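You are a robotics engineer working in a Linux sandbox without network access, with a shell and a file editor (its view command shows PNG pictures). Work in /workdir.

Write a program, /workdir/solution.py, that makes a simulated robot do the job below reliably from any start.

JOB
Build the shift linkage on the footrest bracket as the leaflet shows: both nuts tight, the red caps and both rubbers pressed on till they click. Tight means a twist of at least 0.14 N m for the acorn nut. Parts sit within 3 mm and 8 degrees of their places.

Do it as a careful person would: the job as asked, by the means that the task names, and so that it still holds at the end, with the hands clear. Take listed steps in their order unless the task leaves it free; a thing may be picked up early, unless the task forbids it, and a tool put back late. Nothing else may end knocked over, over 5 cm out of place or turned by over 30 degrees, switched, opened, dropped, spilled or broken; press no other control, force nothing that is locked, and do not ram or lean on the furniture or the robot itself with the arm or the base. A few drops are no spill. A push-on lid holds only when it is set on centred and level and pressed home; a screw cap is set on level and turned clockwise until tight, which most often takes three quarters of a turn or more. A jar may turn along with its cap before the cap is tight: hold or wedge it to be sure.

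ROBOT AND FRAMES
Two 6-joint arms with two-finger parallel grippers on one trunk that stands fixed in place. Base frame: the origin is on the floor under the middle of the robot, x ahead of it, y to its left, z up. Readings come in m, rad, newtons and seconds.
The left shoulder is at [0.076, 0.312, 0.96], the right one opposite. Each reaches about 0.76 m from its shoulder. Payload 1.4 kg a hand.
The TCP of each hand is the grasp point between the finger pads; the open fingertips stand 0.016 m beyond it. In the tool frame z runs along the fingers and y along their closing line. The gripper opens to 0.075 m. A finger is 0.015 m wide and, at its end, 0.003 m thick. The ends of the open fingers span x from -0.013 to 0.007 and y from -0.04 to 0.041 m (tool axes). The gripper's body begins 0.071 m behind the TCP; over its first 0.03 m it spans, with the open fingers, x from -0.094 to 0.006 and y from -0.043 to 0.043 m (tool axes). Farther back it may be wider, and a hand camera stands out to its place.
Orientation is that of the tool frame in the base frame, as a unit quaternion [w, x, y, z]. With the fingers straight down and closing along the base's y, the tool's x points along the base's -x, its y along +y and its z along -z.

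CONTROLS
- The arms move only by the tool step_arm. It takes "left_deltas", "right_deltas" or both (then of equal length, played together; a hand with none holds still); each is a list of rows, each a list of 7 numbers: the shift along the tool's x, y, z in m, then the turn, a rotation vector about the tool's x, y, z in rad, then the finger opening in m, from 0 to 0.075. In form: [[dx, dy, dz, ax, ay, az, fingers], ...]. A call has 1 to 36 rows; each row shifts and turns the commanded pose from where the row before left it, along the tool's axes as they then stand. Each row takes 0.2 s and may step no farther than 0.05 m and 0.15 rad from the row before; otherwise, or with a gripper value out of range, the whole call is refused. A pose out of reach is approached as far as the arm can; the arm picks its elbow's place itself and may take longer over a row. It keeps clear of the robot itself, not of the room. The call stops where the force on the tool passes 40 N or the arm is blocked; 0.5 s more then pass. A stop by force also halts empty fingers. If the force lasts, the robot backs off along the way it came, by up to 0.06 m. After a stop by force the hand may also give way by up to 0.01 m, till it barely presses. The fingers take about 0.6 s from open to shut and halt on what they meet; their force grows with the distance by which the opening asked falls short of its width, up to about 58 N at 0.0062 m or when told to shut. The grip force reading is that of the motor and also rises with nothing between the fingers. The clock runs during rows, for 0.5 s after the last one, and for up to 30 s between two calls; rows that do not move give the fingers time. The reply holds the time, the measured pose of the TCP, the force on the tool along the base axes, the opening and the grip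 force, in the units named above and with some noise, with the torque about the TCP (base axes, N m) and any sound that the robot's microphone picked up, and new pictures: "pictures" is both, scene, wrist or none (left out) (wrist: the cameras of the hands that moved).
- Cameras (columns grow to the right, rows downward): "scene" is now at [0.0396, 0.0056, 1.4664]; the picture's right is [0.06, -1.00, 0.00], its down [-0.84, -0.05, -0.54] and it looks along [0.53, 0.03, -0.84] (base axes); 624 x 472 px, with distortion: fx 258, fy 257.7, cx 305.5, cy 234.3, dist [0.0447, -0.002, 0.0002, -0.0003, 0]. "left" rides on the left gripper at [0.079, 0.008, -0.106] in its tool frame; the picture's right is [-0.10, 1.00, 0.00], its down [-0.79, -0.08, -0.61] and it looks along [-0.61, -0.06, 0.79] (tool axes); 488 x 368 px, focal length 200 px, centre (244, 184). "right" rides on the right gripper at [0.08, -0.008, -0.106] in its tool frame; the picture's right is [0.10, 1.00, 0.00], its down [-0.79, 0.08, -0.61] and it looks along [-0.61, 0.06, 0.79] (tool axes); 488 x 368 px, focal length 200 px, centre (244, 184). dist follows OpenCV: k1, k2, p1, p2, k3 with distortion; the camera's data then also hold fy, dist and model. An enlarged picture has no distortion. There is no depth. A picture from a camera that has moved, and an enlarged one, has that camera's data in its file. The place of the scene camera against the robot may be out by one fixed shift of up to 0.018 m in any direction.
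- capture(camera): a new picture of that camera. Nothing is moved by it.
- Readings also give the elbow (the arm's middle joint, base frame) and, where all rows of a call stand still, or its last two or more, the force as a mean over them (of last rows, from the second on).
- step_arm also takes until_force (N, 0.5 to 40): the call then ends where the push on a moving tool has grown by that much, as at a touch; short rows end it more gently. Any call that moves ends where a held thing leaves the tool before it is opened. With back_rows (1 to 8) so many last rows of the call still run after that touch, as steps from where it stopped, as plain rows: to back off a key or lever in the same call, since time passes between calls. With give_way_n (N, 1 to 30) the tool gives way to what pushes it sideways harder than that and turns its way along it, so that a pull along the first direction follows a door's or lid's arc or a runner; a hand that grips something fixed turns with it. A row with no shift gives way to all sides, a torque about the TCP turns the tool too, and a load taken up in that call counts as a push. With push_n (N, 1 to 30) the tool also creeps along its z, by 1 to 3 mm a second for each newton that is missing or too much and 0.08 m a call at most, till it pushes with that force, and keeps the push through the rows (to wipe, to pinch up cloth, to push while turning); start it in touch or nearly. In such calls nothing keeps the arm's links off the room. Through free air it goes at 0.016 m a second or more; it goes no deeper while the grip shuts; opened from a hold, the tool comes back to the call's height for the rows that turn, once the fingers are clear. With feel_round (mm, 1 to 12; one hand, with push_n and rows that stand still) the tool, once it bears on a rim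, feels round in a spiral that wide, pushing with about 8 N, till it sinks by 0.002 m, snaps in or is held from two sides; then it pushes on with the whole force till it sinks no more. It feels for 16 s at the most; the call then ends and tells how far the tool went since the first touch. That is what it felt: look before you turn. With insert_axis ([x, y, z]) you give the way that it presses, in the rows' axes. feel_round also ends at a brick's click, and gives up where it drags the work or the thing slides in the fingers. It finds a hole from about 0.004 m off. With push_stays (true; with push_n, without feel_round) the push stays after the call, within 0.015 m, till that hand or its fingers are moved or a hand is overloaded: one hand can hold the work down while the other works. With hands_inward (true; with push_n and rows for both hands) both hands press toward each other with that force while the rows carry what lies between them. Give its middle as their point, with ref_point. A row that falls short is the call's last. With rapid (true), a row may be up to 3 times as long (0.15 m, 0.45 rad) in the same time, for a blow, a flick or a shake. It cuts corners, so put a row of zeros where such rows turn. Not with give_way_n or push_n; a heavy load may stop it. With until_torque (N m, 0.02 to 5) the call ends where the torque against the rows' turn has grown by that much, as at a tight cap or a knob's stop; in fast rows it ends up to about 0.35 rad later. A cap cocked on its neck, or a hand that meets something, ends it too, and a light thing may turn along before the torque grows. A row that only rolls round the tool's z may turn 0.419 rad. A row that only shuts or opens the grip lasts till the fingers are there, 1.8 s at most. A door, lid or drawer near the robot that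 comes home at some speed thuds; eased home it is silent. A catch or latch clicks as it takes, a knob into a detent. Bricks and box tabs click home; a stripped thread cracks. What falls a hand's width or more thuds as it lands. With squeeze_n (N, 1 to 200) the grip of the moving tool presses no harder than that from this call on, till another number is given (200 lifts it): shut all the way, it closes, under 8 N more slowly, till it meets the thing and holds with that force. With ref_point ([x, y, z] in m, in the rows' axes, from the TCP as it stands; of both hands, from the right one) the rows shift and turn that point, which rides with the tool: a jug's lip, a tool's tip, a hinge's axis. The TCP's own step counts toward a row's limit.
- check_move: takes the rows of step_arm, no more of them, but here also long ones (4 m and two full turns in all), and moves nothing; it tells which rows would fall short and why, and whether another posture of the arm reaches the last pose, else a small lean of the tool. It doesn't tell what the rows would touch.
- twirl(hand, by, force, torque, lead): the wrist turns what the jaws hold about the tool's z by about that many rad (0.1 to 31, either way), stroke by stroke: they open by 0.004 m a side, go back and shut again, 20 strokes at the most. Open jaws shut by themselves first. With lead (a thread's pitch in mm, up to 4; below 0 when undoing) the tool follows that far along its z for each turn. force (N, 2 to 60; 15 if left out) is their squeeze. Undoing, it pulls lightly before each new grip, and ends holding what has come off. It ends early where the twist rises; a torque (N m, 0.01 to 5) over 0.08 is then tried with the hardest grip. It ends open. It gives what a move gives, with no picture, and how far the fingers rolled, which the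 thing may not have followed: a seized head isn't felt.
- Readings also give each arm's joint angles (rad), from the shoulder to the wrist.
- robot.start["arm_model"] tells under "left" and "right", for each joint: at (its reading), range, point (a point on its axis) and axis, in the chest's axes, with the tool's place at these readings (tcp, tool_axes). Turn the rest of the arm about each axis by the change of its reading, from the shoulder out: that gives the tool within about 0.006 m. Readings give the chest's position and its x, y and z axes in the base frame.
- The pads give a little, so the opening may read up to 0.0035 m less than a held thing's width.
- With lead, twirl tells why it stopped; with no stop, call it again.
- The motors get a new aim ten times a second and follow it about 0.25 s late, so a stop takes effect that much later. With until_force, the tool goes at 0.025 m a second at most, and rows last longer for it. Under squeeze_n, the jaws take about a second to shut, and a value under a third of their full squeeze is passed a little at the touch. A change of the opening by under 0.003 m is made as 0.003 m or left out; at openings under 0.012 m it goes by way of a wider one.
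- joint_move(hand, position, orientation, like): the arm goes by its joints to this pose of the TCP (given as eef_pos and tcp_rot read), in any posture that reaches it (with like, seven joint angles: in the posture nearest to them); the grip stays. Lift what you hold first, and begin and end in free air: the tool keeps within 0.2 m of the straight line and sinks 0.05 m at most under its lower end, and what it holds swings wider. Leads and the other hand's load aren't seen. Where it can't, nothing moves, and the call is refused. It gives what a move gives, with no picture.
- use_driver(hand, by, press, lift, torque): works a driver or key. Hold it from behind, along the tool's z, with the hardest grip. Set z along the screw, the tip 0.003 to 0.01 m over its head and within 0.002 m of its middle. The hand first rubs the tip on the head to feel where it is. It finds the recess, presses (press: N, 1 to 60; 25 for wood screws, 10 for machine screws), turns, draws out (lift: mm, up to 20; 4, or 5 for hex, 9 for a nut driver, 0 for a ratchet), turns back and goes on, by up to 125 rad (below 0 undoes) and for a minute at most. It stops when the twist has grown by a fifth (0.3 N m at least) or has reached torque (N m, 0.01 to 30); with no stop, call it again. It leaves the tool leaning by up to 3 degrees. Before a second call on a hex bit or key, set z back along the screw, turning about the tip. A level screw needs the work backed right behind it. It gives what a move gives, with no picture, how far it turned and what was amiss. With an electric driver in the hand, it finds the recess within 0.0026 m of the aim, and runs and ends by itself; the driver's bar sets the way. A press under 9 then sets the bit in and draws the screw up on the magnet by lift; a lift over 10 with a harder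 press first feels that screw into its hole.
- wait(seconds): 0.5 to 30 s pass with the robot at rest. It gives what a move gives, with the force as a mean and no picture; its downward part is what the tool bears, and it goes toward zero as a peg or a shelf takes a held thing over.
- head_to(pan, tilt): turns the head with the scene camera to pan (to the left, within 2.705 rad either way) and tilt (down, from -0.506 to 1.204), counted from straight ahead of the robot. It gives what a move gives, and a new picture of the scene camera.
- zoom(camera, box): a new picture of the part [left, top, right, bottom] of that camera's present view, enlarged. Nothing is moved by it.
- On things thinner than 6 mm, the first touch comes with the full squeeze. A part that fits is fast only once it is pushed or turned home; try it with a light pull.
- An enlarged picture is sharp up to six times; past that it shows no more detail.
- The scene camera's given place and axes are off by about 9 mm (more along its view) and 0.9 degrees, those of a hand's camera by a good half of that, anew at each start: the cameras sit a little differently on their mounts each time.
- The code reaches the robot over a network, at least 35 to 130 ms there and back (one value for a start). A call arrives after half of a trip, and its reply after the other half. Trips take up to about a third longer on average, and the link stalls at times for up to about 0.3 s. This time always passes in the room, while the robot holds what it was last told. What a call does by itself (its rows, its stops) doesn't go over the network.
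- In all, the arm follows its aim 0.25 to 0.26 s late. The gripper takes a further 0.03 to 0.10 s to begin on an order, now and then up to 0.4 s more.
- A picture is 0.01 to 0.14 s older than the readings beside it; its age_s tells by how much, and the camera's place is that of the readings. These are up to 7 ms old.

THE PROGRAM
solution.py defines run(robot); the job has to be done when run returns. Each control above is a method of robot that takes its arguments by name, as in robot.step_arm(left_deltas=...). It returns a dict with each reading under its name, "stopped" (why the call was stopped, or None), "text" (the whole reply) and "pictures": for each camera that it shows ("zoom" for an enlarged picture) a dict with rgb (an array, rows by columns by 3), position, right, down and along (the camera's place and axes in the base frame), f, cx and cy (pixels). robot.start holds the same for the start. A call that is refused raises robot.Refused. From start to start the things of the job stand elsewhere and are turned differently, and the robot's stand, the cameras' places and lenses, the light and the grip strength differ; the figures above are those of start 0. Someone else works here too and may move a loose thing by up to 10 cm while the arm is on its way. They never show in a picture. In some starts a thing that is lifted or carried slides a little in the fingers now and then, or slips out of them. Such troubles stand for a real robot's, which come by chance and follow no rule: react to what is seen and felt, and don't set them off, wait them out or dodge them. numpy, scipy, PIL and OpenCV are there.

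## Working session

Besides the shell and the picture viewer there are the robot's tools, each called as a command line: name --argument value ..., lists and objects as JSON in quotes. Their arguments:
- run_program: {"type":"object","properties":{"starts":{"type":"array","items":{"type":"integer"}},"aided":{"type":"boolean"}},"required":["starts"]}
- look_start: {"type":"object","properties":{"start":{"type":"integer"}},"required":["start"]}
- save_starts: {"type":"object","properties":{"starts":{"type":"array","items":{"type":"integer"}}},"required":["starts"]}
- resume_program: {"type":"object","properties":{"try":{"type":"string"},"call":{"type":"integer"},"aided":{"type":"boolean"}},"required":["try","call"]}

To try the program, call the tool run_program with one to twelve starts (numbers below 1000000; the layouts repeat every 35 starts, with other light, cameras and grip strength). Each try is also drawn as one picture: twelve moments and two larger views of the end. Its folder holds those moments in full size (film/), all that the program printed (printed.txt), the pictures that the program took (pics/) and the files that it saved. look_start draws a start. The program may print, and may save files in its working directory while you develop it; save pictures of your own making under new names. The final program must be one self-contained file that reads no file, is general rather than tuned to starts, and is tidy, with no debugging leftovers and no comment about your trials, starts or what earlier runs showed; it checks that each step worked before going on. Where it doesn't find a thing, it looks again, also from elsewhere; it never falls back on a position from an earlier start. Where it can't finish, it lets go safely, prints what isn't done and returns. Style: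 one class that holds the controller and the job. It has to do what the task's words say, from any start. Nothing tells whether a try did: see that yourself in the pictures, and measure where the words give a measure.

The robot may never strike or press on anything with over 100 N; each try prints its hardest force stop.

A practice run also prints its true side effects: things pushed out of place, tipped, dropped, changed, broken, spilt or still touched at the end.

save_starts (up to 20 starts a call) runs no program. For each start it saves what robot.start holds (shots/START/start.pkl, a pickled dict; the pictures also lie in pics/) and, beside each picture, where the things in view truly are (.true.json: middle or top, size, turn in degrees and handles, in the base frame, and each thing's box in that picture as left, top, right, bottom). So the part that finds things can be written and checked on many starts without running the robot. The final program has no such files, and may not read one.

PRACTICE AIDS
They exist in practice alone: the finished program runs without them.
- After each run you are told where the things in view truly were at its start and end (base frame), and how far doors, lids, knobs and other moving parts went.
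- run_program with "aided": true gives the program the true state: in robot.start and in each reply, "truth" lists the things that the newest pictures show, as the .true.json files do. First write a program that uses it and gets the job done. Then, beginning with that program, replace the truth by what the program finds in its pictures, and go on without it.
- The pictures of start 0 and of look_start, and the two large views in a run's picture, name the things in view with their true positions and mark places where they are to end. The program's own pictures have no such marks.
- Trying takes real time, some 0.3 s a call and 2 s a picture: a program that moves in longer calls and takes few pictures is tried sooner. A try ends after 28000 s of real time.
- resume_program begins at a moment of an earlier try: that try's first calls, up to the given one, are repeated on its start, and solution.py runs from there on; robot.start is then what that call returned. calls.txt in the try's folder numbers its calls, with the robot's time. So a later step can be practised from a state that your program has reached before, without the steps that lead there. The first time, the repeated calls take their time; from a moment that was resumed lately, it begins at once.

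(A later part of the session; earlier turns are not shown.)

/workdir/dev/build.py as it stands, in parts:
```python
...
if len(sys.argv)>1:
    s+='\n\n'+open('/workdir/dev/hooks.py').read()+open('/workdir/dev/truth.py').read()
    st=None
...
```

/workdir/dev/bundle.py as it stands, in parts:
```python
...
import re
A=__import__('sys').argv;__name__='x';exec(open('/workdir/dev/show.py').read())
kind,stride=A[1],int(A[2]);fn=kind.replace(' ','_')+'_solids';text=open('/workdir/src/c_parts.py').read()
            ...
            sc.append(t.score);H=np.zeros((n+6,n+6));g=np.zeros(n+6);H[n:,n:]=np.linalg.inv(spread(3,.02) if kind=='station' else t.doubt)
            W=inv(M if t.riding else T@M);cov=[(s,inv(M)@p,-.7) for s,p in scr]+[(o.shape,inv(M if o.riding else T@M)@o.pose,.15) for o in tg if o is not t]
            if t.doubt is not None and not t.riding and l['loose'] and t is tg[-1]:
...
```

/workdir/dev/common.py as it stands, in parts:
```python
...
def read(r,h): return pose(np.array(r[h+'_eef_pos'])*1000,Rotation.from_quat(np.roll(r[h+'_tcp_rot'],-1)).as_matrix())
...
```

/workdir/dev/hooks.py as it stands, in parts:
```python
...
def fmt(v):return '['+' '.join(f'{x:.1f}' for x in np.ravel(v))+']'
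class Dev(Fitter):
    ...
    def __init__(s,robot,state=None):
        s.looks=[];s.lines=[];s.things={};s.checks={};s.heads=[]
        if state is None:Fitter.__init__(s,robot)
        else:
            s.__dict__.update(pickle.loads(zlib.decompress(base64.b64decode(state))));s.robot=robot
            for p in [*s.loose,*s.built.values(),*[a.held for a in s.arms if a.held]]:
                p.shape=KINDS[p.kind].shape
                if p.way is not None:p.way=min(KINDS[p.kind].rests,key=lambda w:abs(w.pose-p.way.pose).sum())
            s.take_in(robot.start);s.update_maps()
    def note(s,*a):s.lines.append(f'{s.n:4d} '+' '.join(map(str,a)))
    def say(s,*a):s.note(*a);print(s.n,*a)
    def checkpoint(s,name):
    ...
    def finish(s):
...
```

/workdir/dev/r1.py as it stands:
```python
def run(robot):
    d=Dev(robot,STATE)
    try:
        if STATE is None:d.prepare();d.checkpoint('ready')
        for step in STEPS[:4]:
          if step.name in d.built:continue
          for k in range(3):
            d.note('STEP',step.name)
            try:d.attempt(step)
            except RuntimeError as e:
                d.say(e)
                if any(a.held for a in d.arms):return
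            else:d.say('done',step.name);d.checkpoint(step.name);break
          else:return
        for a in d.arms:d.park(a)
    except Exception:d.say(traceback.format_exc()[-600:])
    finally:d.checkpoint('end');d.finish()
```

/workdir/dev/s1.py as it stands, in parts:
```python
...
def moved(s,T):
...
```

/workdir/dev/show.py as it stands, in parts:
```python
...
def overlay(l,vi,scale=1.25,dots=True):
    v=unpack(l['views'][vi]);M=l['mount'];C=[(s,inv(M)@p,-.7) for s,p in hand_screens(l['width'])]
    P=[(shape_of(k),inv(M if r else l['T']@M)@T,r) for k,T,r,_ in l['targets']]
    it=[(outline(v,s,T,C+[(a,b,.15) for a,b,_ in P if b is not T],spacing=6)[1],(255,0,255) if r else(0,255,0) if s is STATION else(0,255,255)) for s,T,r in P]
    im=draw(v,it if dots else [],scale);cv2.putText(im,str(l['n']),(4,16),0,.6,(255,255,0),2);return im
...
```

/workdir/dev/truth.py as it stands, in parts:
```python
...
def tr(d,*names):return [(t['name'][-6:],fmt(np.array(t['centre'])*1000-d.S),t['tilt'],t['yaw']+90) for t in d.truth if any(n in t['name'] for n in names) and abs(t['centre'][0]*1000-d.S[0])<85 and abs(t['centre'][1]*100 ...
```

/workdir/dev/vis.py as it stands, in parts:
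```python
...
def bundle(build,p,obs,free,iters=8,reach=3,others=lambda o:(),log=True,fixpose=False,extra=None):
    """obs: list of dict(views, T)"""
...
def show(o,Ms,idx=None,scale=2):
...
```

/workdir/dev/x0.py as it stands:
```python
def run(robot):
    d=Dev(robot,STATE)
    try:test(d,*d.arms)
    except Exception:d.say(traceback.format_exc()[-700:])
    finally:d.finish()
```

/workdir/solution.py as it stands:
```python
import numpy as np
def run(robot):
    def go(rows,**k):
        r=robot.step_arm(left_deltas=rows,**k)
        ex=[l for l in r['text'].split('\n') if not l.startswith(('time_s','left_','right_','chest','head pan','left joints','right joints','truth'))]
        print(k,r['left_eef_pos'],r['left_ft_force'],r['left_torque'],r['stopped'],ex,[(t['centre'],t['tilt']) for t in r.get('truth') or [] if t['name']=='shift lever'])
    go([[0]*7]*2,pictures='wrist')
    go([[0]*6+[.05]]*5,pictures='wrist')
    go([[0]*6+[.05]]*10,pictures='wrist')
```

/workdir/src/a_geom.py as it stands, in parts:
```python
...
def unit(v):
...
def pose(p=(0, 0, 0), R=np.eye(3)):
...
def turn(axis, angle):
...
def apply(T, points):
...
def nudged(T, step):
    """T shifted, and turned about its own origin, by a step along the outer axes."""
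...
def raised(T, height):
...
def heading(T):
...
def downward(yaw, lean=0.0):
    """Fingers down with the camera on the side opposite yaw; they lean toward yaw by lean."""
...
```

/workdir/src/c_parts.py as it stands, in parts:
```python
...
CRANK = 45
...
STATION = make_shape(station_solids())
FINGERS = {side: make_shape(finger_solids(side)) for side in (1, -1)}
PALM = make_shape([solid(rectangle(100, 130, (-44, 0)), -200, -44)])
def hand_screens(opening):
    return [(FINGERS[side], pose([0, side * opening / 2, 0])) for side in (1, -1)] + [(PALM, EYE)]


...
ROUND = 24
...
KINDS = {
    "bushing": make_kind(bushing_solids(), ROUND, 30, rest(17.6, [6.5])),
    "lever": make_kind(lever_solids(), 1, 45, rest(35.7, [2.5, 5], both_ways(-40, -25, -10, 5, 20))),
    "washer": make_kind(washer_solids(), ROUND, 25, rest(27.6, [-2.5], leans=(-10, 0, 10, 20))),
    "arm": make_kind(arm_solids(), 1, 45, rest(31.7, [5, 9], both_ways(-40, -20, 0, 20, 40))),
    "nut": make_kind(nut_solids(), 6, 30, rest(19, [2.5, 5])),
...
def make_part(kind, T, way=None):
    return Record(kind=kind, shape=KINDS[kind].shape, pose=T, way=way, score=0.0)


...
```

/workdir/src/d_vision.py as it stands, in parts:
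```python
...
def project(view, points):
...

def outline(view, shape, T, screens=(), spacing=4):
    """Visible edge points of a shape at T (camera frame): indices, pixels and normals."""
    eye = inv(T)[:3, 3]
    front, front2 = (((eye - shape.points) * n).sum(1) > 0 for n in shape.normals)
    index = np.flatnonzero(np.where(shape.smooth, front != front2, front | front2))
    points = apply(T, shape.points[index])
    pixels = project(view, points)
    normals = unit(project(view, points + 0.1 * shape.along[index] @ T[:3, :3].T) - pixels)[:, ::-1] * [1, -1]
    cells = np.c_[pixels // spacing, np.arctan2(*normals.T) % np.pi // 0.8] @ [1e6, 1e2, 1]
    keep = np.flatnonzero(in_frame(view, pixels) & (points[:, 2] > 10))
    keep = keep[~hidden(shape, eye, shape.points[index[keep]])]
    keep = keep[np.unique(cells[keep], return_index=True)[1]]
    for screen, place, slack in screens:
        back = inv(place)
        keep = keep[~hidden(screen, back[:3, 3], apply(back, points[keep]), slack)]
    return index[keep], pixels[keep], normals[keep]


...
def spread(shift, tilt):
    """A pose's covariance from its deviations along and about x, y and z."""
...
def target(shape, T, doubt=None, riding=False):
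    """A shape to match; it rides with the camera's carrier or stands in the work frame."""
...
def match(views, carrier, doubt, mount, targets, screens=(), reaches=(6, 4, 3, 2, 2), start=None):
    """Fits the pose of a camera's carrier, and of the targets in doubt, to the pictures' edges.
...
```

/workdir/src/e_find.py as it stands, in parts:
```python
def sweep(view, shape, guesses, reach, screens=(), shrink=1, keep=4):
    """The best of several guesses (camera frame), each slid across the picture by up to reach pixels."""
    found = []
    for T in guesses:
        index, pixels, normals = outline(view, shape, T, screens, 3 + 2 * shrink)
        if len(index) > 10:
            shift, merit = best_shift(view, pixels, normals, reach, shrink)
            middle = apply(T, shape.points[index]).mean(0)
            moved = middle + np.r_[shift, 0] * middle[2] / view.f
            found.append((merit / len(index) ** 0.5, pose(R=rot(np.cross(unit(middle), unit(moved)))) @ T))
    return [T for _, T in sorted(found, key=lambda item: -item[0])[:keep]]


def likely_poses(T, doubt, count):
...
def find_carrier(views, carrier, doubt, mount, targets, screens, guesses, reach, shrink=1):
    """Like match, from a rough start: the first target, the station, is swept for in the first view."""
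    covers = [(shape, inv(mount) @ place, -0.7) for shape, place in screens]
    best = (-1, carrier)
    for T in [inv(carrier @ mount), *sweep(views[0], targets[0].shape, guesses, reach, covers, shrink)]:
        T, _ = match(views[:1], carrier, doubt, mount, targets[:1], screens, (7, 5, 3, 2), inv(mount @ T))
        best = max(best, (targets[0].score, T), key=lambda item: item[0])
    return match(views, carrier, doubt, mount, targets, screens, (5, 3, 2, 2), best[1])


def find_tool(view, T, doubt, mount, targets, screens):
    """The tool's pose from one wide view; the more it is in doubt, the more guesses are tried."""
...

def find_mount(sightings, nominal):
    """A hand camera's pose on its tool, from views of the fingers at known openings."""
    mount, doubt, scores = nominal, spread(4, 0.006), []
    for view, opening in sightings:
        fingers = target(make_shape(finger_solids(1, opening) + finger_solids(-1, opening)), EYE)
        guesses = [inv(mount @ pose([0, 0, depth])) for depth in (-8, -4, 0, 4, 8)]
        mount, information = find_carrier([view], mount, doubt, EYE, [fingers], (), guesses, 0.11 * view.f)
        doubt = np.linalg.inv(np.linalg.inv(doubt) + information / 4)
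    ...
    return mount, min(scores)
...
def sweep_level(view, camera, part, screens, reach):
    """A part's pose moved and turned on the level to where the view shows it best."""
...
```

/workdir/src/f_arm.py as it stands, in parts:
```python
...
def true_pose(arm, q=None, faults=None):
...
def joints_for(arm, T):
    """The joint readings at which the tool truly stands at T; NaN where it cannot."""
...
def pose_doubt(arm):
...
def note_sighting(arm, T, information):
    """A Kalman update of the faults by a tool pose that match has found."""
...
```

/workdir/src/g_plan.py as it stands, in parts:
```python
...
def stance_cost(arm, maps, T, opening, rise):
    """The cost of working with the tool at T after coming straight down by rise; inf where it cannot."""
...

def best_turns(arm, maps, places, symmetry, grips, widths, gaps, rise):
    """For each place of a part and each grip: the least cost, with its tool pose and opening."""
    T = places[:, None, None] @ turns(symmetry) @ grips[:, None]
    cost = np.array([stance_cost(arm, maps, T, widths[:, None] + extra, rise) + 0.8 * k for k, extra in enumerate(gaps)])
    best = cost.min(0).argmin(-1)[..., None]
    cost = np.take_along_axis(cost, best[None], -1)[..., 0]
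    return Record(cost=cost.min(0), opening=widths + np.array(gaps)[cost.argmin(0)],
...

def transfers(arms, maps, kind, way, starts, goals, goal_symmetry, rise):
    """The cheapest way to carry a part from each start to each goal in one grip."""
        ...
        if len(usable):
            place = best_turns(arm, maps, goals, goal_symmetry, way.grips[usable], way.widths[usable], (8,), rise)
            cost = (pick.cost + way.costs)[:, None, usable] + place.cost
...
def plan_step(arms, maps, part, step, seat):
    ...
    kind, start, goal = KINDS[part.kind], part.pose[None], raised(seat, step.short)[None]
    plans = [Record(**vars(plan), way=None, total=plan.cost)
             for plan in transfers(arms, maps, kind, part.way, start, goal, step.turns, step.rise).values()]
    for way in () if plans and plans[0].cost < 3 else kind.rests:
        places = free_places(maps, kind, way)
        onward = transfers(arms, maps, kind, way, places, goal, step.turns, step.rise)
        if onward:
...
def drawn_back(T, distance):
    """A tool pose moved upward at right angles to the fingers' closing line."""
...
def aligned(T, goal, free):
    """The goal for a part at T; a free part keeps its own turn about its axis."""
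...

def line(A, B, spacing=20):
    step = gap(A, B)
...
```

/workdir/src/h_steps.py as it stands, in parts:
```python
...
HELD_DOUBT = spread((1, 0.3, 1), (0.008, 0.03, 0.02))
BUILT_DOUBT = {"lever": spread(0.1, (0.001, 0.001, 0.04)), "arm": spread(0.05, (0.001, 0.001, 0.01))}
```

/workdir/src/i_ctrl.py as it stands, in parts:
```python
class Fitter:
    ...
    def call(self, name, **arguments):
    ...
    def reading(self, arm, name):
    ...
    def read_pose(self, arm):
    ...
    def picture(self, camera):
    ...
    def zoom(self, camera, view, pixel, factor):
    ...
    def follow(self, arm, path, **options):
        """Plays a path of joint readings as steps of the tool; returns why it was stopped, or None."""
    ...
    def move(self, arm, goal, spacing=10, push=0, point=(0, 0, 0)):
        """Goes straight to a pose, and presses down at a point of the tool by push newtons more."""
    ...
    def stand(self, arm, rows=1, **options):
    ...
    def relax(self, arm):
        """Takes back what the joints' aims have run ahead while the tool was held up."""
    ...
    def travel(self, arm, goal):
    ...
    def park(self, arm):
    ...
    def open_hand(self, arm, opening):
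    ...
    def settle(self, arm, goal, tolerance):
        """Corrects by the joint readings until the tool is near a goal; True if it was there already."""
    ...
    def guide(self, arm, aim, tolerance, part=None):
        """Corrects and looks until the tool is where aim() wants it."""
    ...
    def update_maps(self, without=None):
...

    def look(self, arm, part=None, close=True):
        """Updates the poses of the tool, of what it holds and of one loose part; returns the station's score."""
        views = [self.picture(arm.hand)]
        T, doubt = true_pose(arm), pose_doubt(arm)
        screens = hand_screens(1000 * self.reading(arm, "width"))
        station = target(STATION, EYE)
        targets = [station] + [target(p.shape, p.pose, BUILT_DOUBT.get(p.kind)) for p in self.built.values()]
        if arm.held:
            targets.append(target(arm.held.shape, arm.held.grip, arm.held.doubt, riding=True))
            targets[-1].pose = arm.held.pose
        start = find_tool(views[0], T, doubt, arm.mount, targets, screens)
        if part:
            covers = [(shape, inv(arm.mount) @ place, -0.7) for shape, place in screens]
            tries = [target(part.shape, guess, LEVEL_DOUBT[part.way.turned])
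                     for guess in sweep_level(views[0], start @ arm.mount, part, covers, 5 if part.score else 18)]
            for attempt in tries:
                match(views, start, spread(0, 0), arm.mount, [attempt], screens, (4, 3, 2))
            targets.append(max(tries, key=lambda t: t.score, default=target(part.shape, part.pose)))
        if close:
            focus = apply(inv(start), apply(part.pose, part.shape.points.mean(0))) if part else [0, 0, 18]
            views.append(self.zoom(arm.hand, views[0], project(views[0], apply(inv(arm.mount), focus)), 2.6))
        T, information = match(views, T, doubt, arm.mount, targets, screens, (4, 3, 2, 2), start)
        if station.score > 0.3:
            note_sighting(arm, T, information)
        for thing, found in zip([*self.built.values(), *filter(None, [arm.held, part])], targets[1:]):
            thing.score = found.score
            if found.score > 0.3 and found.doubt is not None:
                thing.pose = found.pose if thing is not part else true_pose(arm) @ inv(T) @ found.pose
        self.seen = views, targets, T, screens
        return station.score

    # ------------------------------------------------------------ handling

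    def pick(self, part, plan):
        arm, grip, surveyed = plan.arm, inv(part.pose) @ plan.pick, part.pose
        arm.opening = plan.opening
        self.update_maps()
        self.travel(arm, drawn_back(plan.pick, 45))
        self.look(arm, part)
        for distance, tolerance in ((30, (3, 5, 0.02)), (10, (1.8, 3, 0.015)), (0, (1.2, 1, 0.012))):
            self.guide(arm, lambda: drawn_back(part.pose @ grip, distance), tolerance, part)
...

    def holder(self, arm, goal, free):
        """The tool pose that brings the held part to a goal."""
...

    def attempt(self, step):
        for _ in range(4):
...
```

```bash
cd /workdir && cat > dev/x5.py <<'EOF'
def roll(d,a,angle,rate,opening,first=0,last=0,**o):
    n=int(np.ceil(abs(angle)/rate));S=[[0,0,0,0,0,0,opening/1000]];rows=S*first+[[0,0,0,0,0,angle/n,opening/1000]]*n+S*last
    return d.call('step_arm',**{a.hand+'_deltas':rows},**o)
def test(d,L,R):
    a=L
    for sq,n in((15,8),(30,8),(58,12)):
      for k in range(n):
        r=roll(d,a,.03,.03,0,first=2*(k==0),last=3,squeeze_n=sq)
        d.call('capture',camera='left')
        d.say(sq,round(a.q[5]/DEG,1),r['stopped'] or '',d.reading(a,'torque')[2],d.reading(a,'width'),d.reading(a,'grip_force'),[x[3] for x in tr(d,'acorn','lever')],[k for k in r if 'sound' in k or 'heard' in k])
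    print(list(r))
EOF
python3 dev/build.py x5 031 s17
```

```text
call 597
```

resume_program --try "031_start1" --call 597 --aided true

```text
start 1: the program ran to its end; ended at 588 s after 56 calls; force stops 0; side effects: sl nut1 is still touched; picture: runs/032_start1/film.png
truly, at the start (base frame, m): pivot bushing middle [0.385, 0.429, 0.748], turned 31.0 degrees; shift lever middle [0.462, 0.321, 0.768], turned -105.0 degrees; thrust washer middle [0.34, 0.335, 0.759], turned -90.0 degrees; shift arm middle [0.438, -0.101, 0.76], turned 99.0 degrees; shift rod middle [0.535, 0.07, 0.764], turned -90.0 degrees; acorn nut middle [0.421, 0.25, 0.753], turned 61.0 degrees; acorn nut middle [0.354, -0.307, 0.749], turned 111.0 degrees; rod retaining cap middle [0.54, 0.25, 0.751], turned -90.0 degrees; rod retaining cap middle [0.446, -0.184, 0.751], turned 149.0 degrees; small toe rubber middle [0.61, -0.109, 0.75], turned -8.0 degrees; large foot peg rubber middle [0.48, -0.228, 0.76], turned 95.0 degrees; footrest bracket middle [0.415, 0.08, 0.797], turned -90.0 degrees; blue job tray middle [0.44, 0.08, 0.746], turned -90.0 degrees; washer rest middle [0.34, 0.335, 0.751], turned -90.0 degrees; adjuster nut middle [0.386, -0.38, 0.752], turned -90.0 degrees; rod rest middle [0.535, 0.07, 0.752], turned -90.0 degrees
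truly, at the end (base frame, m): shift lever middle [0.425, 0.11, 0.798], turned -91.0 degrees; thrust washer middle [0.41, 0.121, 0.787], turned 106.0 degrees; shift arm middle [0.392, -0.02, 0.786], turned -90.0 degrees; shift rod middle [0.535, 0.07, 0.764], turned -90.0 degrees; acorn nut middle [0.41, 0.12, 0.798], turned -1.0 degrees; acorn nut middle [0.354, -0.307, 0.749], turned 111.0 degrees; rod retaining cap middle [0.54, 0.25, 0.751], turned -90.0 degrees; rod retaining cap middle [0.446, -0.184, 0.751], turned 149.0 degrees; small toe rubber middle [0.61, -0.109, 0.75], turned -8.0 degrees; large foot peg rubber middle [0.48, -0.228, 0.76], turned 95.0 degrees; footrest bracket middle [0.415, 0.08, 0.797], turned -90.0 degrees; blue job tray middle [0.44, 0.08, 0.746], turned -90.0 degrees; rod rest middle [0.535, 0.07, 0.752], turned -90.0 degrees; washer rest middle [0.34, 0.335, 0.751], turned -90.0 degrees; lock spring middle [0.387, -0.46, 0.756], turned -90.0 degrees; adjuster nut middle [0.386, -0.38, 0.752], turned -90.0 degrees
599 15 -51.5  -0.05 0.0186 17.6 [2.0, 99.0] []
601 15 -52.5  0.03 0.0186 16.7 [2.0, 99.0] []
603 15 -53.5  0.17 0.0186 16.9 [2.0, 99.0] []
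605 15 -54.9  0.2 0.0186 17.2 [2.0, 99.0] []
607 15 -56.2  0.28 0.0188 18.6 [2.0, 98.0] []
609 15 -57.5  0.24 0.0191 19.2 [2.0, 98.0] []
611 15 -59.2  0.22 0.0191 17.4 [2.0, 98.0] []
613 15 -60.9  0.19 0.0194 18.5 [1.0, 98.0] []
615 30 -62.2  0.24 0.0194 28.7 [1.0, 97.0] []
617 30 -64.0  0.29 0.0194 30.2 [1.0, 97.0] []
619 30 -65.4  0.29 0.0197 30.8 [1.0, 96.0] []
621 30 -67.4  0.31 0.0197 32.7 [1.0, 96.0] []
623 30 -68.9  0.3 0.02 32.8 [1.0, 95.0] []
625 30 -70.4  0.32 0.02 33.7 [1.0, 95.0] []
627 30 -72.4  0.29 0.0203 34.8 [1.0, 95.0] []
629 30 -74.1  0.31 0.0206 29.7 [1.0, 94.0] []
631 58 -75.1  0.42 0.0203 56.5 [0.0, 94.0] []
633 58 -76.3  0.47 0.0203 57.1 [0.0, 93.0] []
635 58 -77.9  0.44 0.0203 57.7 [0.0, 92.0] []
637 58 -79.8  0.47 0.0206 58.2 [0.0, 92.0] []
639 58 -81.5  0.41 0.0206 57.5 [0.0, 91.0] []
641 58 -83.5  0.44 0.0206 58.7 [0.0, 91.0] []
643 58 -85.3  0.43 0.0206 58.5 [0.0, 90.0] []
645 58 -87.0  0.43 0.0206 58.1 [0.0, 90.0] []
647 58 -89.2  0.28 0.0209 58.4 [-1.0, 90.0] []
649 58 -90.8  0.28 0.0206 58.6 [-1.0, 90.0] []
651 58 -93.1  0.24 0.0206 57.6 [-1.0, 89.0] []
653 58 -94.5  0.29 0.0206 58.2 [-1.0, 89.0] []
['stopped', 'text', 'time_s', 'left_eef_pos', 'left_tcp_rot', 'left_ft_force', 'left_mean force', 'left_torque', 'left_width', 'left_grip_force', 'left_joint angles', 'left_elbow', 'right_eef_pos', 'right_tcp_rot', 'right_ft_force', 'right_mean force', 'right_torque', 'right_width', 'right_grip_force', 'right_joint angles', 'right_elbow', "left joints allow a turn about the tool's z of", 'chest position', 'chest axes', 'head pan, tilt', 'truth', 'pictures']
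```

```bash
cd /workdir && python3 - <<'EOF'
import re
def sub(f,a,b):
    s=open(f).read();assert s.count(a)==1,(f,a,s.count(a));open(f,'w').write(s.replace(a,b))
g='src/g_plan.py'
sub(g,'''def best_turns(arm, maps, places, symmetry, grips, widths, gaps, rise):
    """For each place of a part and each grip: the least cost, with its tool pose and opening."""
''','''def best_turns(arm, maps, places, symmetry, grips, widths, gaps, rise, stroke=0):
    """For each place of a part and each grip: the least cost, with its tool pose and opening.

    With a stroke, the hand has to stand upright and be free to turn clockwise by that angle.
    """
''')
sub(g,'''    best = cost.min(0).argmin(-1)[..., None]
''','''    if stroke:
        cost = np.mean([np.roll(cost, k, -1) for k in range(round(stroke * symmetry / 2 / np.pi) + 1)], 0)
        cost += np.where(T[..., 2, 2] < -0.999, 0, np.inf)
    best = cost.min(0).argmin(-1)[..., None]
''')
sub(g,'starts, goals, goal_symmetry, rise):','starts, goals, goal_symmetry, rise, stroke=0):')
sub(g,'way.widths[usable], (8,), rise)','way.widths[usable], (8,), rise, stroke)')
sub(g,'''    plans = [Record(**vars(plan), way=None, total=plan.cost)
             for plan in transfers(arms, maps, kind, part.way, start, goal, step.turns, step.rise).values()]''','''    needs = step.turns, step.rise, STROKE if part.kind == "nut" else 0
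    plans = [Record(**vars(plan), way=None, total=plan.cost)
             for plan in transfers(arms, maps, kind, part.way, start, goal, *needs).values()]''')
sub(g,'places, goal, step.turns, step.rise)','places, goal, *needs)')
sub('src/h_steps.py','GAINS =','STROKE = 120 * DEG\nPITCH = 1.5\nGAINS =')
EOF
export OMP_NUM_THREADS=1; (python3 dev/n2.py 0 > tmp/o0 &  python3 dev/n2.py 1 > tmp/o1; wait); cat tmp/o0 tmp/o1
```

```text
Traceback (most recent call last):
  File "/workdir/dev/n2.py", line 2, in <module>
    exec(open('/workdir/dev/truth.py').read())
    ~~~~^^^^^^^^^^^^^^^^^^^^^^^^^^^^^^^^^^^^^^
  File "<string>", line 21, in <module>
NameError: name 'Dev' is not defined. Did you mean: 'DEG'?
Traceback (most recent call last):
  File "/workdir/dev/n2.py", line 2, in <module>
    exec(open('/workdir/dev/truth.py').read())
    ~~~~^^^^^^^^^^^^^^^^^^^^^^^^^^^^^^^^^^^^^^
  File "<string>", line 21, in <module>
NameError: name 'Dev' is not defined. Did you mean: 'DEG'?
```

```bash
cd /workdir && sed -i "s#^exec(open('/workdir/dev/truth.py').read())#class Dev:pass\nexec(open('/workdir/dev/truth.py').read())#" dev/n2.py; export OMP_NUM_THREADS=1; (python3 dev/n2.py 0 > tmp/o0 &  python3 dev/n2.py 1 > tmp/o1; wait); cat tmp/o0 tmp/o1
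```

```text
0 [515.  80.] bus:l0.2/10 lev:l0.4/30 was:l0.0/0 arm:r0.6/30 nut:-- nut:-- rod:l1.0/10 cap:l1.0/45 cap:r0.0/0 peg:r2.0/80 toe:r0.0/0r0.6/70 20.6
2 [465. 130.] bus:l0.2/0 lev:l0.4/30 was:l0.0/0 arm:r0.1/20 nut:l0.3/0 nut:-- rod:l0.3/-10 cap:l0.7/30 cap:r0.5/0 peg:r0.7/70 toe:r1.8/70 4.1
4 [515.  80.] bus:l0.2/10 lev:l0.4/30 was:l0.0/0 arm:r0.0/10r0.1/20 nut:-- nut:-- rod:l1.0/10 cap:r1.0/38 cap:?? peg:r0.4/30r0.1/70 toe:r0.6/-10r0.6/70 26.1
6 [515.  30.] bus:l0.2/-10 lev:l0.4/30 was:l0.1/0 arm:r0.1/20 nut:-- nut:-- rod:r1.4/30 cap:l1.1/45 cap:r0.0/0 peg:r2.9/70 toe:r0.6/38r0.5/70 20.3
8 [515.  80.] bus:l0.2/10 lev:l0.4/38 was:l0.0/0 arm:r0.0/0r0.1/20 nut:-- nut:-- rod:l1.0/10 cap:l0.3/30 cap:r0.0/0 peg:r1.6/90 toe:r0.1/20r0.6/70 22.3
10 [465.  80.] bus:l0.2/0 lev:l0.4/30 was:l0.0/0 arm:r0.0/10 nut:l0.1/0 nut:-- rod:l0.5/-10 cap:r0.2/20 cap:l0.2/20 peg:r1.5/80 toe:r0.0/10r0.4/70 21.7
12 [465. 130.] bus:l0.4/10 lev:l0.0/10l0.4/30 was:l0.0/0 arm:r0.2/20 nut:l0.1/0 nut:-- rod:l0.3/-10 cap:l0.5/30 cap:r0.0/0 peg:r1.2/90 toe:r1.2/45r0.4/70 21.7
14 [465.  80.] bus:l0.2/10 lev:l1.2/38 was:l0.0/0 arm:r0.0/10 nut:l0.1/0 nut:-- rod:l0.5/-10 cap:l0.5/30 cap:r0.0/0 peg:l3.0/-45 toe:r0.5/38 3.7
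16 [465. 180.] bus:l0.2/0 lev:l0.2/-10 was:l0.0/0 arm:l0.0/0 nut:l0.1/0 nut:r0.2/0l0.0/0 rod:l0.1/-10 cap:l0.4/30 cap:?? peg:l0.1/-70 toe:r0.1/20r0.6/70 21.3
18 [465.  80.] bus:l1.4/-20 lev:l0.4/30 was:l0.0/0 arm:r0.0/10 nut:l0.1/0 nut:-- rod:l0.5/-10 cap:l0.1/20 cap:r0.0/0 peg:r0.4/30r0.1/70 toe:r0.8/-10r0.4/70 30.0
1 [415.  80.] bus:l0.2/0 lev:l0.2/-10 was:l0.0/0 arm:r0.6/-10 nut:l0.3/0 nut:r0.0/0 rod:l0.2/-10 cap:l0.0/0 cap:r0.0/0 peg:r1.1/90 toe:r1.5/-5r0.1/70 21.0
3 [465.  80.] bus:l0.2/0 lev:l0.4/30 was:l0.0/0 arm:r0.6/38 nut:l0.1/0 nut:-- rod:l0.5/-10 cap:l0.5/30 cap:r0.0/0 peg:r0.0/0r0.1/70 toe:r0.0/0r0.4/70 28.1
5 [415. 130.] bus:l0.2/0 lev:l0.1/-10 was:l0.0/0 arm:l0.2/0 nut:l0.1/0 nut:r0.1/-10l0.0/0 rod:l0.1/-10 cap:l0.3/30 cap:r0.0/0 peg:r0.1/20r0.1/70 toe:r1.6/-45 13.2
7 [415.  80.] bus:l0.2/0 lev:l0.2/-10 was:l0.0/0 arm:r0.0/0 nut:l0.1/0 nut:r0.0/0 rod:l0.2/-10 cap:l0.0/0 cap:r0.0/0 peg:r1.2/80 toe:r0.1/70 2.2
9 [515.  30.] bus:l0.2/-10 lev:l0.4/30 was:l0.1/0 arm:r0.1/20 nut:-- nut:-- rod:r1.4/30 cap:l1.3/45 cap:r0.2/0 peg:r0.4/80 toe:r1.0/-10r0.5/70 20.4
11 [465. 180.] bus:l0.2/0 lev:l0.1/10l0.2/-10 was:l0.0/0 arm:r0.3/20 nut:l0.3/0 nut:r0.3/30l0.0/0 rod:l0.1/-10 cap:l0.3/30 cap:r0.3/30 peg:r0.8/80 toe:l0.4/38r0.6/70 21.9
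13 [415.  80.] bus:l0.2/10 lev:l0.2/-10 was:l0.0/0 arm:r0.0/0 nut:l0.1/0 nut:r0.0/0 rod:l0.2/-10 cap:r0.1/-10 cap:?? peg:r0.6/45 toe:r1.6/70 1.9
15 [465. -20.] bus:l0.2/0 lev:l0.0/10l0.4/30 was:l0.0/0 arm:r0.5/0 nut:-- nut:r1.1/30r0.0/0 rod:r0.9/30 cap:l0.4/30 cap:r0.3/20 peg:r1.0/80 toe:r1.9/-45 6.9
17 [515.  30.] bus:l0.2/-10 lev:l0.1/20l0.4/30 was:l0.1/0 arm:r0.4/38 nut:-- nut:-- rod:r1.4/30 cap:r0.2/20 cap:?? peg:r0.6/80 toe:r1.9/40r0.5/70 21.0
19 [465. -20.] bus:l0.2/0 lev:l0.0/0l0.4/30 was:l0.0/0 arm:r0.0/0 nut:-- nut:r0.9/0 rod:r0.9/30 cap:l0.4/38 cap:r0.2/10 peg:r1.6/90 toe:r1.0/70 4.4
```

```bash
cd /workdir && python3 - <<'EOF'
def sub(f,a,b):
    s=open(f).read();assert s.count(a)==1,(f,a,s.count(a));open(f,'w').write(s.replace(a,b))
g='src/g_plan.py'
sub(g,'''        cost += np.where(T[..., 2, 2] < -0.999, 0, np.inf)
''','')
sub(g,'the hand has to stand upright and be free','the hand also has to be free')
sub('src/h_steps.py','STROKE = 120','STROKE = 60')
EOF
cat > /tmp/sub.py <<'EOF'
def sub(f,a,b):
    f=f if '/' in f else [x for x in __import__('glob').glob('/workdir/src/'+f+'*')][0]
    s=open(f).read();assert s.count(a)==1,(f,a,s.count(a));open(f,'w').write(s.replace(a,b))
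EOF
cp /tmp/sub.py dev/sub.py
export OMP_NUM_THREADS=1; (python3 dev/n2.py 0 > tmp/o0 &  python3 dev/n2.py 1 > tmp/o1; wait); cat tmp/o0 tmp/o1 | sed 's/bus.*arm:[^ ]*//; s/rod:.*//'
```

```text
0 [515.  80.]  nut:l0.1/10 nut:r0.1/20 
2 [465. 130.]  nut:l0.0/-10 nut:r0.1/20 
4 [515.  80.]  nut:l0.3/10 nut:r0.1/20 
6 [515.  30.]  nut:l0.3/20 nut:r1.1/10 
8 [515.  80.]  nut:r0.5/38 nut:?? 
10 [465.  80.]  nut:l0.0/0 nut:r0.0/10 
12 [465. 130.]  nut:l0.0/0 nut:r0.1/20 
14 [465.  80.]  nut:l0.0/0 nut:r0.0/10 
16 [465. 180.]  nut:l0.0/0 nut:l0.3/20 
18 [465.  80.]  nut:l0.0/0 nut:r0.0/10 
1 [415.  80.]  nut:l0.0/-10 nut:r0.0/0 
3 [465.  80.]  nut:l0.0/0 nut:r0.4/20 
5 [415. 130.]  nut:l0.0/0 nut:r0.1/20 
7 [415.  80.]  nut:l0.0/0 nut:r0.0/0 
9 [515.  30.]  nut:l0.5/10 nut:r0.4/38 
11 [465. 180.]  nut:l0.1/-10 nut:r0.3/30 
13 [415.  80.]  nut:l0.0/0 nut:r0.0/0 
15 [465. -20.]  nut:l0.0/10 nut:r1.1/30 
17 [515.  30.]  nut:l0.4/10 nut:r0.2/10 
19 [465. -20.]  nut:l0.1/10 nut:r0.1/20 
```

```bash
cd /workdir && python3 - <<'EOF'
exec(open('dev/sub.py').read())
sub('g_','''for k in range(round(stroke * symmetry / 2 / np.pi) + 1)], 0)
''','''for k in range(round(stroke * symmetry / 2 / np.pi) + 1)], 0)
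        cost += 6 * (1 + T[..., 2, 2])
''')
# screens carry their slack
sub('c_','''    return [(FINGERS[side], pose([0, side * opening / 2, 0])) for side in (1, -1)] + [(PALM, EYE)]''',
 '''    return [(FINGERS[side], pose([0, side * opening / 2, 0]), -0.7) for side in (1, -1)] + [(PALM, EYE, -0.7)]''')
sub('d_','''        covers = [(shape, inv(mount) @ place, -0.7) for shape, place in screens]
        found = []
        for t in targets:
            others = covers + [''','''        found = []
        for t in targets:
            others = moved(screens, inv(mount)) + [''')
sub('d_','''def outline(view,''','''def moved(screens, T):
    return [(shape, T @ place, slack) for shape, place, slack in screens]


def outline(view,''')
sub('e_','''            moved = middle + np.r_[shift, 0] * middle[2] / view.f
            found.append((merit / len(index) ** 0.5, pose(R=rot(np.cross(unit(middle), unit(moved)))) @ T))''','''            shifted = middle + np.r_[shift, 0] * middle[2] / view.f
            found.append((merit / len(index) ** 0.5, pose(R=rot(np.cross(unit(middle), unit(shifted)))) @ T))''')
sub('e_','''    covers = [(shape, inv(mount) @ place, -0.7) for shape, place in screens]
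    best = (-1, carrier)
    for T in [inv(carrier @ mount), *sweep(views[0], targets[0].shape, guesses, reach, covers, shrink)]:''','''    best = (-1, carrier)
    swept = sweep(views[0], targets[0].shape, guesses, reach, moved(screens, inv(mount)), shrink)
    for T in [inv(carrier @ mount), *swept]:''')
sub('e_','''def find_mount(''','''def refit(views, carrier, mount, lost, targets, screens, doubt):
    """Looks for one of the targets afresh, from many guesses; the carrier's pose is taken as known."""
    screens = screens + [(t.shape, t.pose if t.riding else inv(carrier) @ t.pose, 0.15)
                         for t in targets if t is not lost]
    tries = [target(lost.shape, lost.pose, doubt, lost.riding) for _ in range(21)]
    for attempt, guess in zip(tries, likely_poses(lost.pose, doubt, 20)):
        attempt.pose = guess
        match(views, carrier, spread(0, 0), mount, [attempt], screens, (6, 4, 2))
    best = max(tries, key=lambda t: t.score * t.count / (t.count + 40) * (1.1 if t is tries[0] else 1))
    lost.pose = lost.prior = best.pose


def find_mount(''')
sub('c_','''way=way, score=0.0)''','''way=way, score=0.0, doubt=None, astray=None)''')
sub('h_','''BUILT_DOUBT = {"lever": spread(0.1, (0.001, 0.001, 0.04)), "arm": spread(0.05, (0.001, 0.001, 0.01))}
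''','''LOOSE_LEVER_DOUBT = spread((0.05, 0.05, 0.5), (0.02, 0.03, 0.04))
SWIVEL_DOUBT = spread(0.01, (0.0001, 0.0001, 0.03))
''')
sub('g_','''def line(A, B''','''def rod_pose(eye, other, rise):
    """The rod with its first eye at a point and its second toward another point, higher by rise."""
    along = unit(eye - other - rise * EZ)
    across = unit(np.cross(along, EZ))
    return pose(eye - 70 * along, np.transpose([across, along, np.cross(across, along)]))


def plan_press(arms, maps, top, rise):
    """An arm, and its tool's pose with the shut fingertips on a point."""
    yaws, leans = np.meshgrid(np.arange(ROUND) * 2 * np.pi / ROUND, np.arange(0, 41, 10) * DEG)
    tips = np.multiply.outer(np.where(leans > 0, 5, 0.5), EX) + 16 * EZ
    T = (pose(top) @ downward(yaws, leans) @ pose(-tips)).reshape(-1, 4, 4)
    costs = np.array([stance_cost(arm, maps, T, 0, rise) + 4 * (1 + T[:, 2, 2]) for arm in arms])
    if not np.isfinite(costs.min()):
        raise RuntimeError("no hand can get on top of the part")
    hand, best = np.unravel_index(costs.argmin(), costs.shape)
    return arms[hand], T[best]


def line(A, B''')
s=open('src/i_ctrl.py').read()
a=s.index('    def look(self');b=s.index('    # ------------------------------------------------------------ handling')
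s=s[:a]+'''    def look(self, arm, part=None, close=True):
        """Updates the poses of the tool, of what it holds, of what is built and of one loose part.

        Parts that are marked as astray are searched for. Returns the station's score.
        """
        views = [self.picture(arm.hand)]
        T, doubt = true_pose(arm), pose_doubt(arm)
        screens = hand_screens(1000 * self.reading(arm, "width"))
        things = [*self.built.values(), *filter(None, [arm.held])]
        station = target(STATION, EYE)
        targets = [station] + [target(p.shape, p.pose, p.doubt, riding=p is arm.held) for p in things]
        start = find_tool(views[0], T, doubt, arm.mount, targets, screens)
        if part:
            guesses = sweep_level(views[0], start @ arm.mount, part, moved(screens, inv(arm.mount)),
                                  5 if part.score else 18)
            tries = [target(part.shape, guess, LEVEL_DOUBT[part.way.turned]) for guess in guesses]
            for attempt in tries:
                match(views, start, spread(0, 0), arm.mount, [attempt], screens, (4, 3, 2))
            things.append(part)
            targets.append(max(tries, key=lambda t: t.score, default=target(part.shape, part.pose)))
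        if close:
            focus = apply(inv(start), apply(part.pose, part.shape.points.mean(0))) if part else [0, 0, 18]
            views.append(self.zoom(arm.hand, views[0], project(views[0], apply(inv(arm.mount), focus)), 2.6))
        T, information = match(views, T, doubt, arm.mount, targets, screens, (4, 3, 2, 2), start)
        lost = [(thing, found) for thing, found in zip(things, targets[1:]) if thing.astray is not None]
        for thing, found in lost:
            refit(views, T, arm.mount, found, targets, screens, thing.astray)
            thing.astray, thing.pose = None, found.pose
        if lost:
            T, information = match(views, true_pose(arm), doubt, arm.mount, targets, screens, (3, 2, 2), T)
        if station.score > 0.3:
            note_sighting(arm, T, information)
        for thing, found in zip(things, targets[1:]):
            thing.score = found.score
            if found.score > 0.3 and found.doubt is not None:
                thing.pose = found.pose if thing is not part else true_pose(arm) @ inv(T) @ found.pose
        self.seen = views, targets, T, screens
        return station.score

'''+s[b:]
a=s.index('    def holder(self');b=s.index('    def attempt(self')
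s=s[:a]+'''    def holder(self, arm, part, goal, free=False):
        """The tool pose that brings a part which rides with the tool to a goal."""
        return aligned(true_pose(arm) @ part.pose, goal, free) @ inv(part.pose)

    def height_over(self, arm, part, goal):
        return (true_pose(arm) @ part.pose)[2, 3] - goal[2, 3]

    def let_go(self, arm, rise):
        self.relax(arm)
        self.open_hand(arm, arm.held.width + 9)
        self.move(arm, drawn_back(true_pose(arm), rise))

    def set_down(self, plan):
        arm, free = plan.arm, KINDS[plan.arm.held.kind].symmetry == ROUND
        self.travel(arm, raised(plan.place, 30))
        self.look(arm)
        for height, tolerance in ((10, (5, 3, 0.015)), (0, (5, 0.8, 0.012))):
            self.guide(arm, lambda: self.holder(arm, arm.held, raised(plan.goal, height), free), tolerance)
        self.let_go(arm, 45)

    def line_up(self, arm, part, seat, height, free=False):
        self.guide(arm, lambda: self.holder(arm, part, raised(seat(), height), free), (1, 1.5, 0.01))

    def feed(self, arm, part, seat, bottom, free, stride, forces):
        """Lowers a part toward a height over its seat, in line with it; False if it is held up.

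        Where it is held up, the push grows in steps of forces[0] to forces[1].
        """
        height, force = self.height_over(arm, part, seat()), 0
        while height > bottom and force < forces[1]:
            drop, push = (0, forces[0]) if force > 2 else (np.clip(height - bottom + 1, 2, stride), 0)
            error = gap(true_pose(arm), self.holder(arm, part, raised(seat(), height), free)) * GAINS
            self.move(arm, nudged(raised(true_pose(arm), -drop), error), 3, push, part.pose[:3, 3])
            self.look(arm)
            before, height = height, self.height_over(arm, part, seat())
            force = max(0, force + push + SPRING * (drop - before + height))
        return height <= bottom

    def swing(self, arm, axis, angle, **options):
        """Sets the fingers, then turns the tool about an upright axis through a point."""
        angles = np.r_[0, np.linspace(0, angle, int(abs(angle) / 0.12) + 2)]
        spins = pose(axis) @ turn(EZ, angles) @ pose(-axis)
        return self.follow(arm, joints_for(arm, spins @ true_pose(arm)), **options)

    def twist(self, arm):
        """The wrist's torque against a clockwise turn."""
        return -self.reading(arm, "torque") @ self.read_pose(arm)[:3, 2]

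    def tighten(self, arm, axis, idle):
        """Turns on by small steps; True once the nut has twice borne well over the twist that is asked for."""
        firm = 0
        for _ in range(10):
            self.swing(arm, axis, -0.03, squeeze_n=45)
            self.stand(arm, 2)
            firm += self.twist(arm) - idle > 1.5 * TIGHT
            if firm == 2:
                return True
        return False

    def screw_down(self, arm, seat):
        """Turns the held nut down its stud, stroke by stroke, until it is tight."""
        nut, axis = arm.held, seat[:3, 3]
        height, idle = self.height_over(arm, nut, seat), []
        start = self.holder(arm, nut, seat, free=True)
        for count in range(60):
            arm.held = nut
            stop = self.swing(arm, axis, -STROKE, until_torque=TIGHT, squeeze_n=20)
            if not stop:
                idle.append(self.twist(arm))
            elif self.tighten(arm, axis, np.median(idle or [0.05])):
                arm.strain = np.zeros(6)
                return
            turned = gap(true_pose(arm), start)[5]
            height = max(0, height - PITCH * turned / 2 / np.pi)
            if count == 0:
                self.relax(arm)
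            arm.held, arm.opening, arm.strain = None, nut.width + 11, np.zeros(6)
            self.swing(arm, axis, turned)
            if count % 4 == 0:
                self.look(arm)
            self.settle(arm, raised(start, height), (1.8, 1.5, 0.03))
        raise RuntimeError("the nut does not get tight")

    def hook_on(self, arm, step, flip):
        """Lowers the rod aslant onto the lever's pin, draws the lever round by it and finds the other pin."""
        def seat(first, rise):
            pins = [np.r_[apply(self.built[name].pose, [-CRANK, 0, 0])[:2], 42] for name in ("lever", "shift arm")]
            return rod_pose(pins[first], pins[1 - first], rise) @ turn(EZ, flip + first * np.pi)

        for first, rise, height in ((0, 6, 3.5), (1, -6, 2.5)):
            self.line_up(arm, arm.held, lambda: seat(first, rise), step.entry + height)
            if not self.feed(arm, arm.held, lambda: seat(first, rise), step.entry - 3.5, False, 2.5, (0.5, 6)):
                raise RuntimeError("the rod does not go on its pins")
        self.feed(arm, arm.held, lambda: seat(1, 0), 1, False, 4, (2, 10))
        return seat(1, 0)

    def press_home(self, step, part):
        """Presses a part that stands on its stud with the shut fingertips until it clicks."""
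        seat, length = self.seat(step), part.shape.points[:, 2].max()
        height = part.pose[2, 3] - seat[2, 3]
        self.update_maps(without=part)
        arm, T = plan_press(self.arms, self.maps, apply(seat, length * EZ), height + 20)
        for other in self.arms:
            if other is not arm:
                self.park(other)
        self.update_maps()
        arm.opening = 0
        self.travel(arm, raised(T, height + 20))
        self.look(arm)
        under = Record(pose=inv(T) @ seat)
        self.line_up(arm, under, lambda: self.seat(step), height + 5, True)
        self.feed(arm, under, lambda: self.seat(step), -8, True, 5, (4, 32))
        self.relax(arm)
        self.move(arm, raised(true_pose(arm), 30))
        return arm

    def seat(self, step):
        return (self.built[step.on].pose if step.on else EYE) @ step.seat

    def place(self, step, plan):
        arm, part, free = plan.arm, plan.arm.held, step.turns == ROUND
        flip = heading(inv(self.seat(step)) @ plan.goal)

        def seat():
            return self.seat(step) @ turn(EZ, flip)

        self.travel(arm, raised(plan.goal, step.rise) @ inv(part.pose))
        if step.kind == "rod" or step.on == "lever":
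            self.built["lever"].astray = spread(0, (0, 0, 0.1))
        self.look(arm)
        if step.kind == "rod":
            final = self.hook_on(arm, step, flip)
        else:
            for height in sorted({step.entry, step.snug}, reverse=True):
                self.line_up(arm, part, seat, height + 3.5, free)
                part.doubt = None
            if not self.feed(arm, part, seat, step.snug - (1.2 if step.kind == "nut" else 3), free, 2.5, (1, 14)):
                raise RuntimeError(f"the {step.name} does not go on")
            if step.kind == "nut":
                self.feed(arm, part, seat, 0, free, 2.5, (1, 3))
                self.screw_down(arm, seat())
            else:
                self.feed(arm, part, seat, step.short + 1, free, 7, (3, 12 if step.kind in PUSH_FITS else 30))
            final = aligned(true_pose(arm) @ part.pose, seat(), free)
        height = max(0, self.height_over(arm, part, final)) if step.kind in PUSH_FITS else 0
        built = self.built[step.name] = make_part(step.kind, raised(final, height))
        self.let_go(arm, 40)
        if step.name == "pivot nut":
            lever = self.built["lever"]
            lever.pose, lever.doubt = STEPS[1].seat @ turn(EZ, heading(lever.pose)), SWIVEL_DOUBT
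        built.doubt = {"lever": LOOSE_LEVER_DOUBT, "arm": SWIVEL_DOUBT}.get(step.kind)
        built.astray = spread((0.3, 0.3, 3), (0.03, 0.03, 0.05))
        self.look(arm)
        self.update_maps()
        if step.kind in PUSH_FITS:
            self.checkpoint("set " + step.name)
            arm = self.press_home(step, built)
            built.pose, built.astray = self.seat(step), spread((0.3, 0.3, 3), (0.03, 0.03, 0.05))
            self.look(arm)
        self.note("BUILT", step.name, built.score, fmt(gap(final, built.pose) / U))
        if step.kind != "lever":
            built.pose = aligned(built.pose, final, True)
        self.update_maps()

'''+s[b:]
open('src/i_ctrl.py','w').write(s)
sub('h_','PITCH = 1.5\n','PITCH = 1.5\nTIGHT = 0.14\nPUSH_FITS = ("cap", "peg rubber", "toe rubber")\n')
sub('dev/show.py',"C=[(s,inv(M)@p,-.7) for s,p in hand_screens(l['width'])]","C=moved(hand_screens(l['width']),inv(M))")
sub('dev/bundle.py',"[(s,inv(M)@p,-.7) for s,p in scr]","moved(scr,inv(M))")
sub('dev/hooks.py',"p.shape=KINDS[p.kind].shape\n","p.shape=KINDS[p.kind].shape;p.astray=None;p.doubt=getattr(p,'doubt',{'lever':LOOSE_LEVER_DOUBT,'arm':SWIVEL_DOUBT}.get(p.kind))\n")
sub('dev/r1.py','STEPS[:4]','STEPS')
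EOF
cat > dev/r2.py <<'EOF'
def run(robot):
    d=Dev(robot,STATE)
    try:
        if 'pivot nut' not in d.built:d.built['lever'].pose=pose([-5,40,31.8])@turn(EY,4*DEG)@turn(EZ,2.4*DEG)
        for step in STEPS:
          if step.name in d.built:continue
          for k in range(3):
            d.note('STEP',step.name)
            try:d.attempt(step)
            except RuntimeError as e:
                d.say(e)
                if any(a.held for a in d.arms) or step.name in d.built:return
            else:d.say('done',step.name);d.checkpoint(step.name);break
          else:return
        for a in d.arms:d.park(a)
    except Exception:d.say(traceback.format_exc()[-600:])
    finally:d.checkpoint('end');d.finish()
EOF
python3 dev/build.py r2 025 end
```

```text
call 396
```

resume_program --try "025_start1" --call 396 --aided true

```text
start 1: the program ran to its end; ended at 377 s after 57 calls; force stops 0; side effects: sl nut1 is still touched; picture: runs/033_start1/film.png
truly, at the start (base frame, m): pivot bushing middle [0.385, 0.429, 0.748], turned 31.0 degrees; shift lever middle [0.462, 0.321, 0.768], turned -105.0 degrees; thrust washer middle [0.34, 0.335, 0.759], turned -90.0 degrees; shift arm middle [0.438, -0.101, 0.76], turned 99.0 degrees; shift rod middle [0.535, 0.07, 0.764], turned -90.0 degrees; acorn nut middle [0.421, 0.25, 0.753], turned 61.0 degrees; acorn nut middle [0.354, -0.307, 0.749], turned 111.0 degrees; rod retaining cap middle [0.54, 0.25, 0.751], turned -90.0 degrees; rod retaining cap middle [0.446, -0.184, 0.751], turned 149.0 degrees; small toe rubber middle [0.61, -0.109, 0.75], turned -8.0 degrees; large foot peg rubber middle [0.48, -0.228, 0.76], turned 95.0 degrees; footrest bracket middle [0.415, 0.08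, 0.797], turned -90.0 degrees; blue job tray middle [0.44, 0.08, 0.746], turned -90.0 degrees; washer rest middle [0.34, 0.335, 0.751], turned -90.0 degrees; adjuster nut middle [0.386, -0.38, 0.752], turned -90.0 degrees; rod rest middle [0.535, 0.07, 0.752], turned -90.0 degrees
truly, at the end (base frame, m): shift lever middle [0.428, 0.11, 0.798], turned -88.0 degrees; thrust washer middle [0.41, 0.12, 0.789], turned 150.0 degrees; shift arm middle [0.392, -0.02, 0.786], turned -90.0 degrees; shift rod middle [0.535, 0.07, 0.764], turned -90.0 degrees; acorn nut middle [0.508, 0.281, 0.775], turned 65.0 degrees; acorn nut middle [0.354, -0.307, 0.749], turned 111.0 degrees; rod retaining cap middle [0.54, 0.25, 0.751], turned -90.0 degrees; rod retaining cap middle [0.446, -0.184, 0.751], turned 149.0 degrees; small toe rubber middle [0.61, -0.109, 0.75], turned -8.0 degrees; large foot peg rubber middle [0.48, -0.228, 0.76], turned 95.0 degrees; washer rest middle [0.34, 0.335, 0.751], turned -90.0 degrees; yellow cloth middle [0.666, 0.392, 0.763], its own corners [[0.632, 0.489, 0.741], [0.717, 0.391, 0.741], [0.637, 0.279, 0.741], [0.663, 0.313, 0.759]], 18% lying open; rod rest middle [0.535, 0.07, 0.752], turned -90.0 degrees; blue job tray middle [0.44, 0.08, 0.746], turned -90.0 degrees; footrest bracket middle [0.415, 0.08, 0.797], turned -90.0 degrees; lock spring middle [0.387, -0.46, 0.756], turned -90.0 degrees
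411 the nut is not where it was seen
453 the left arm finds no free way
```

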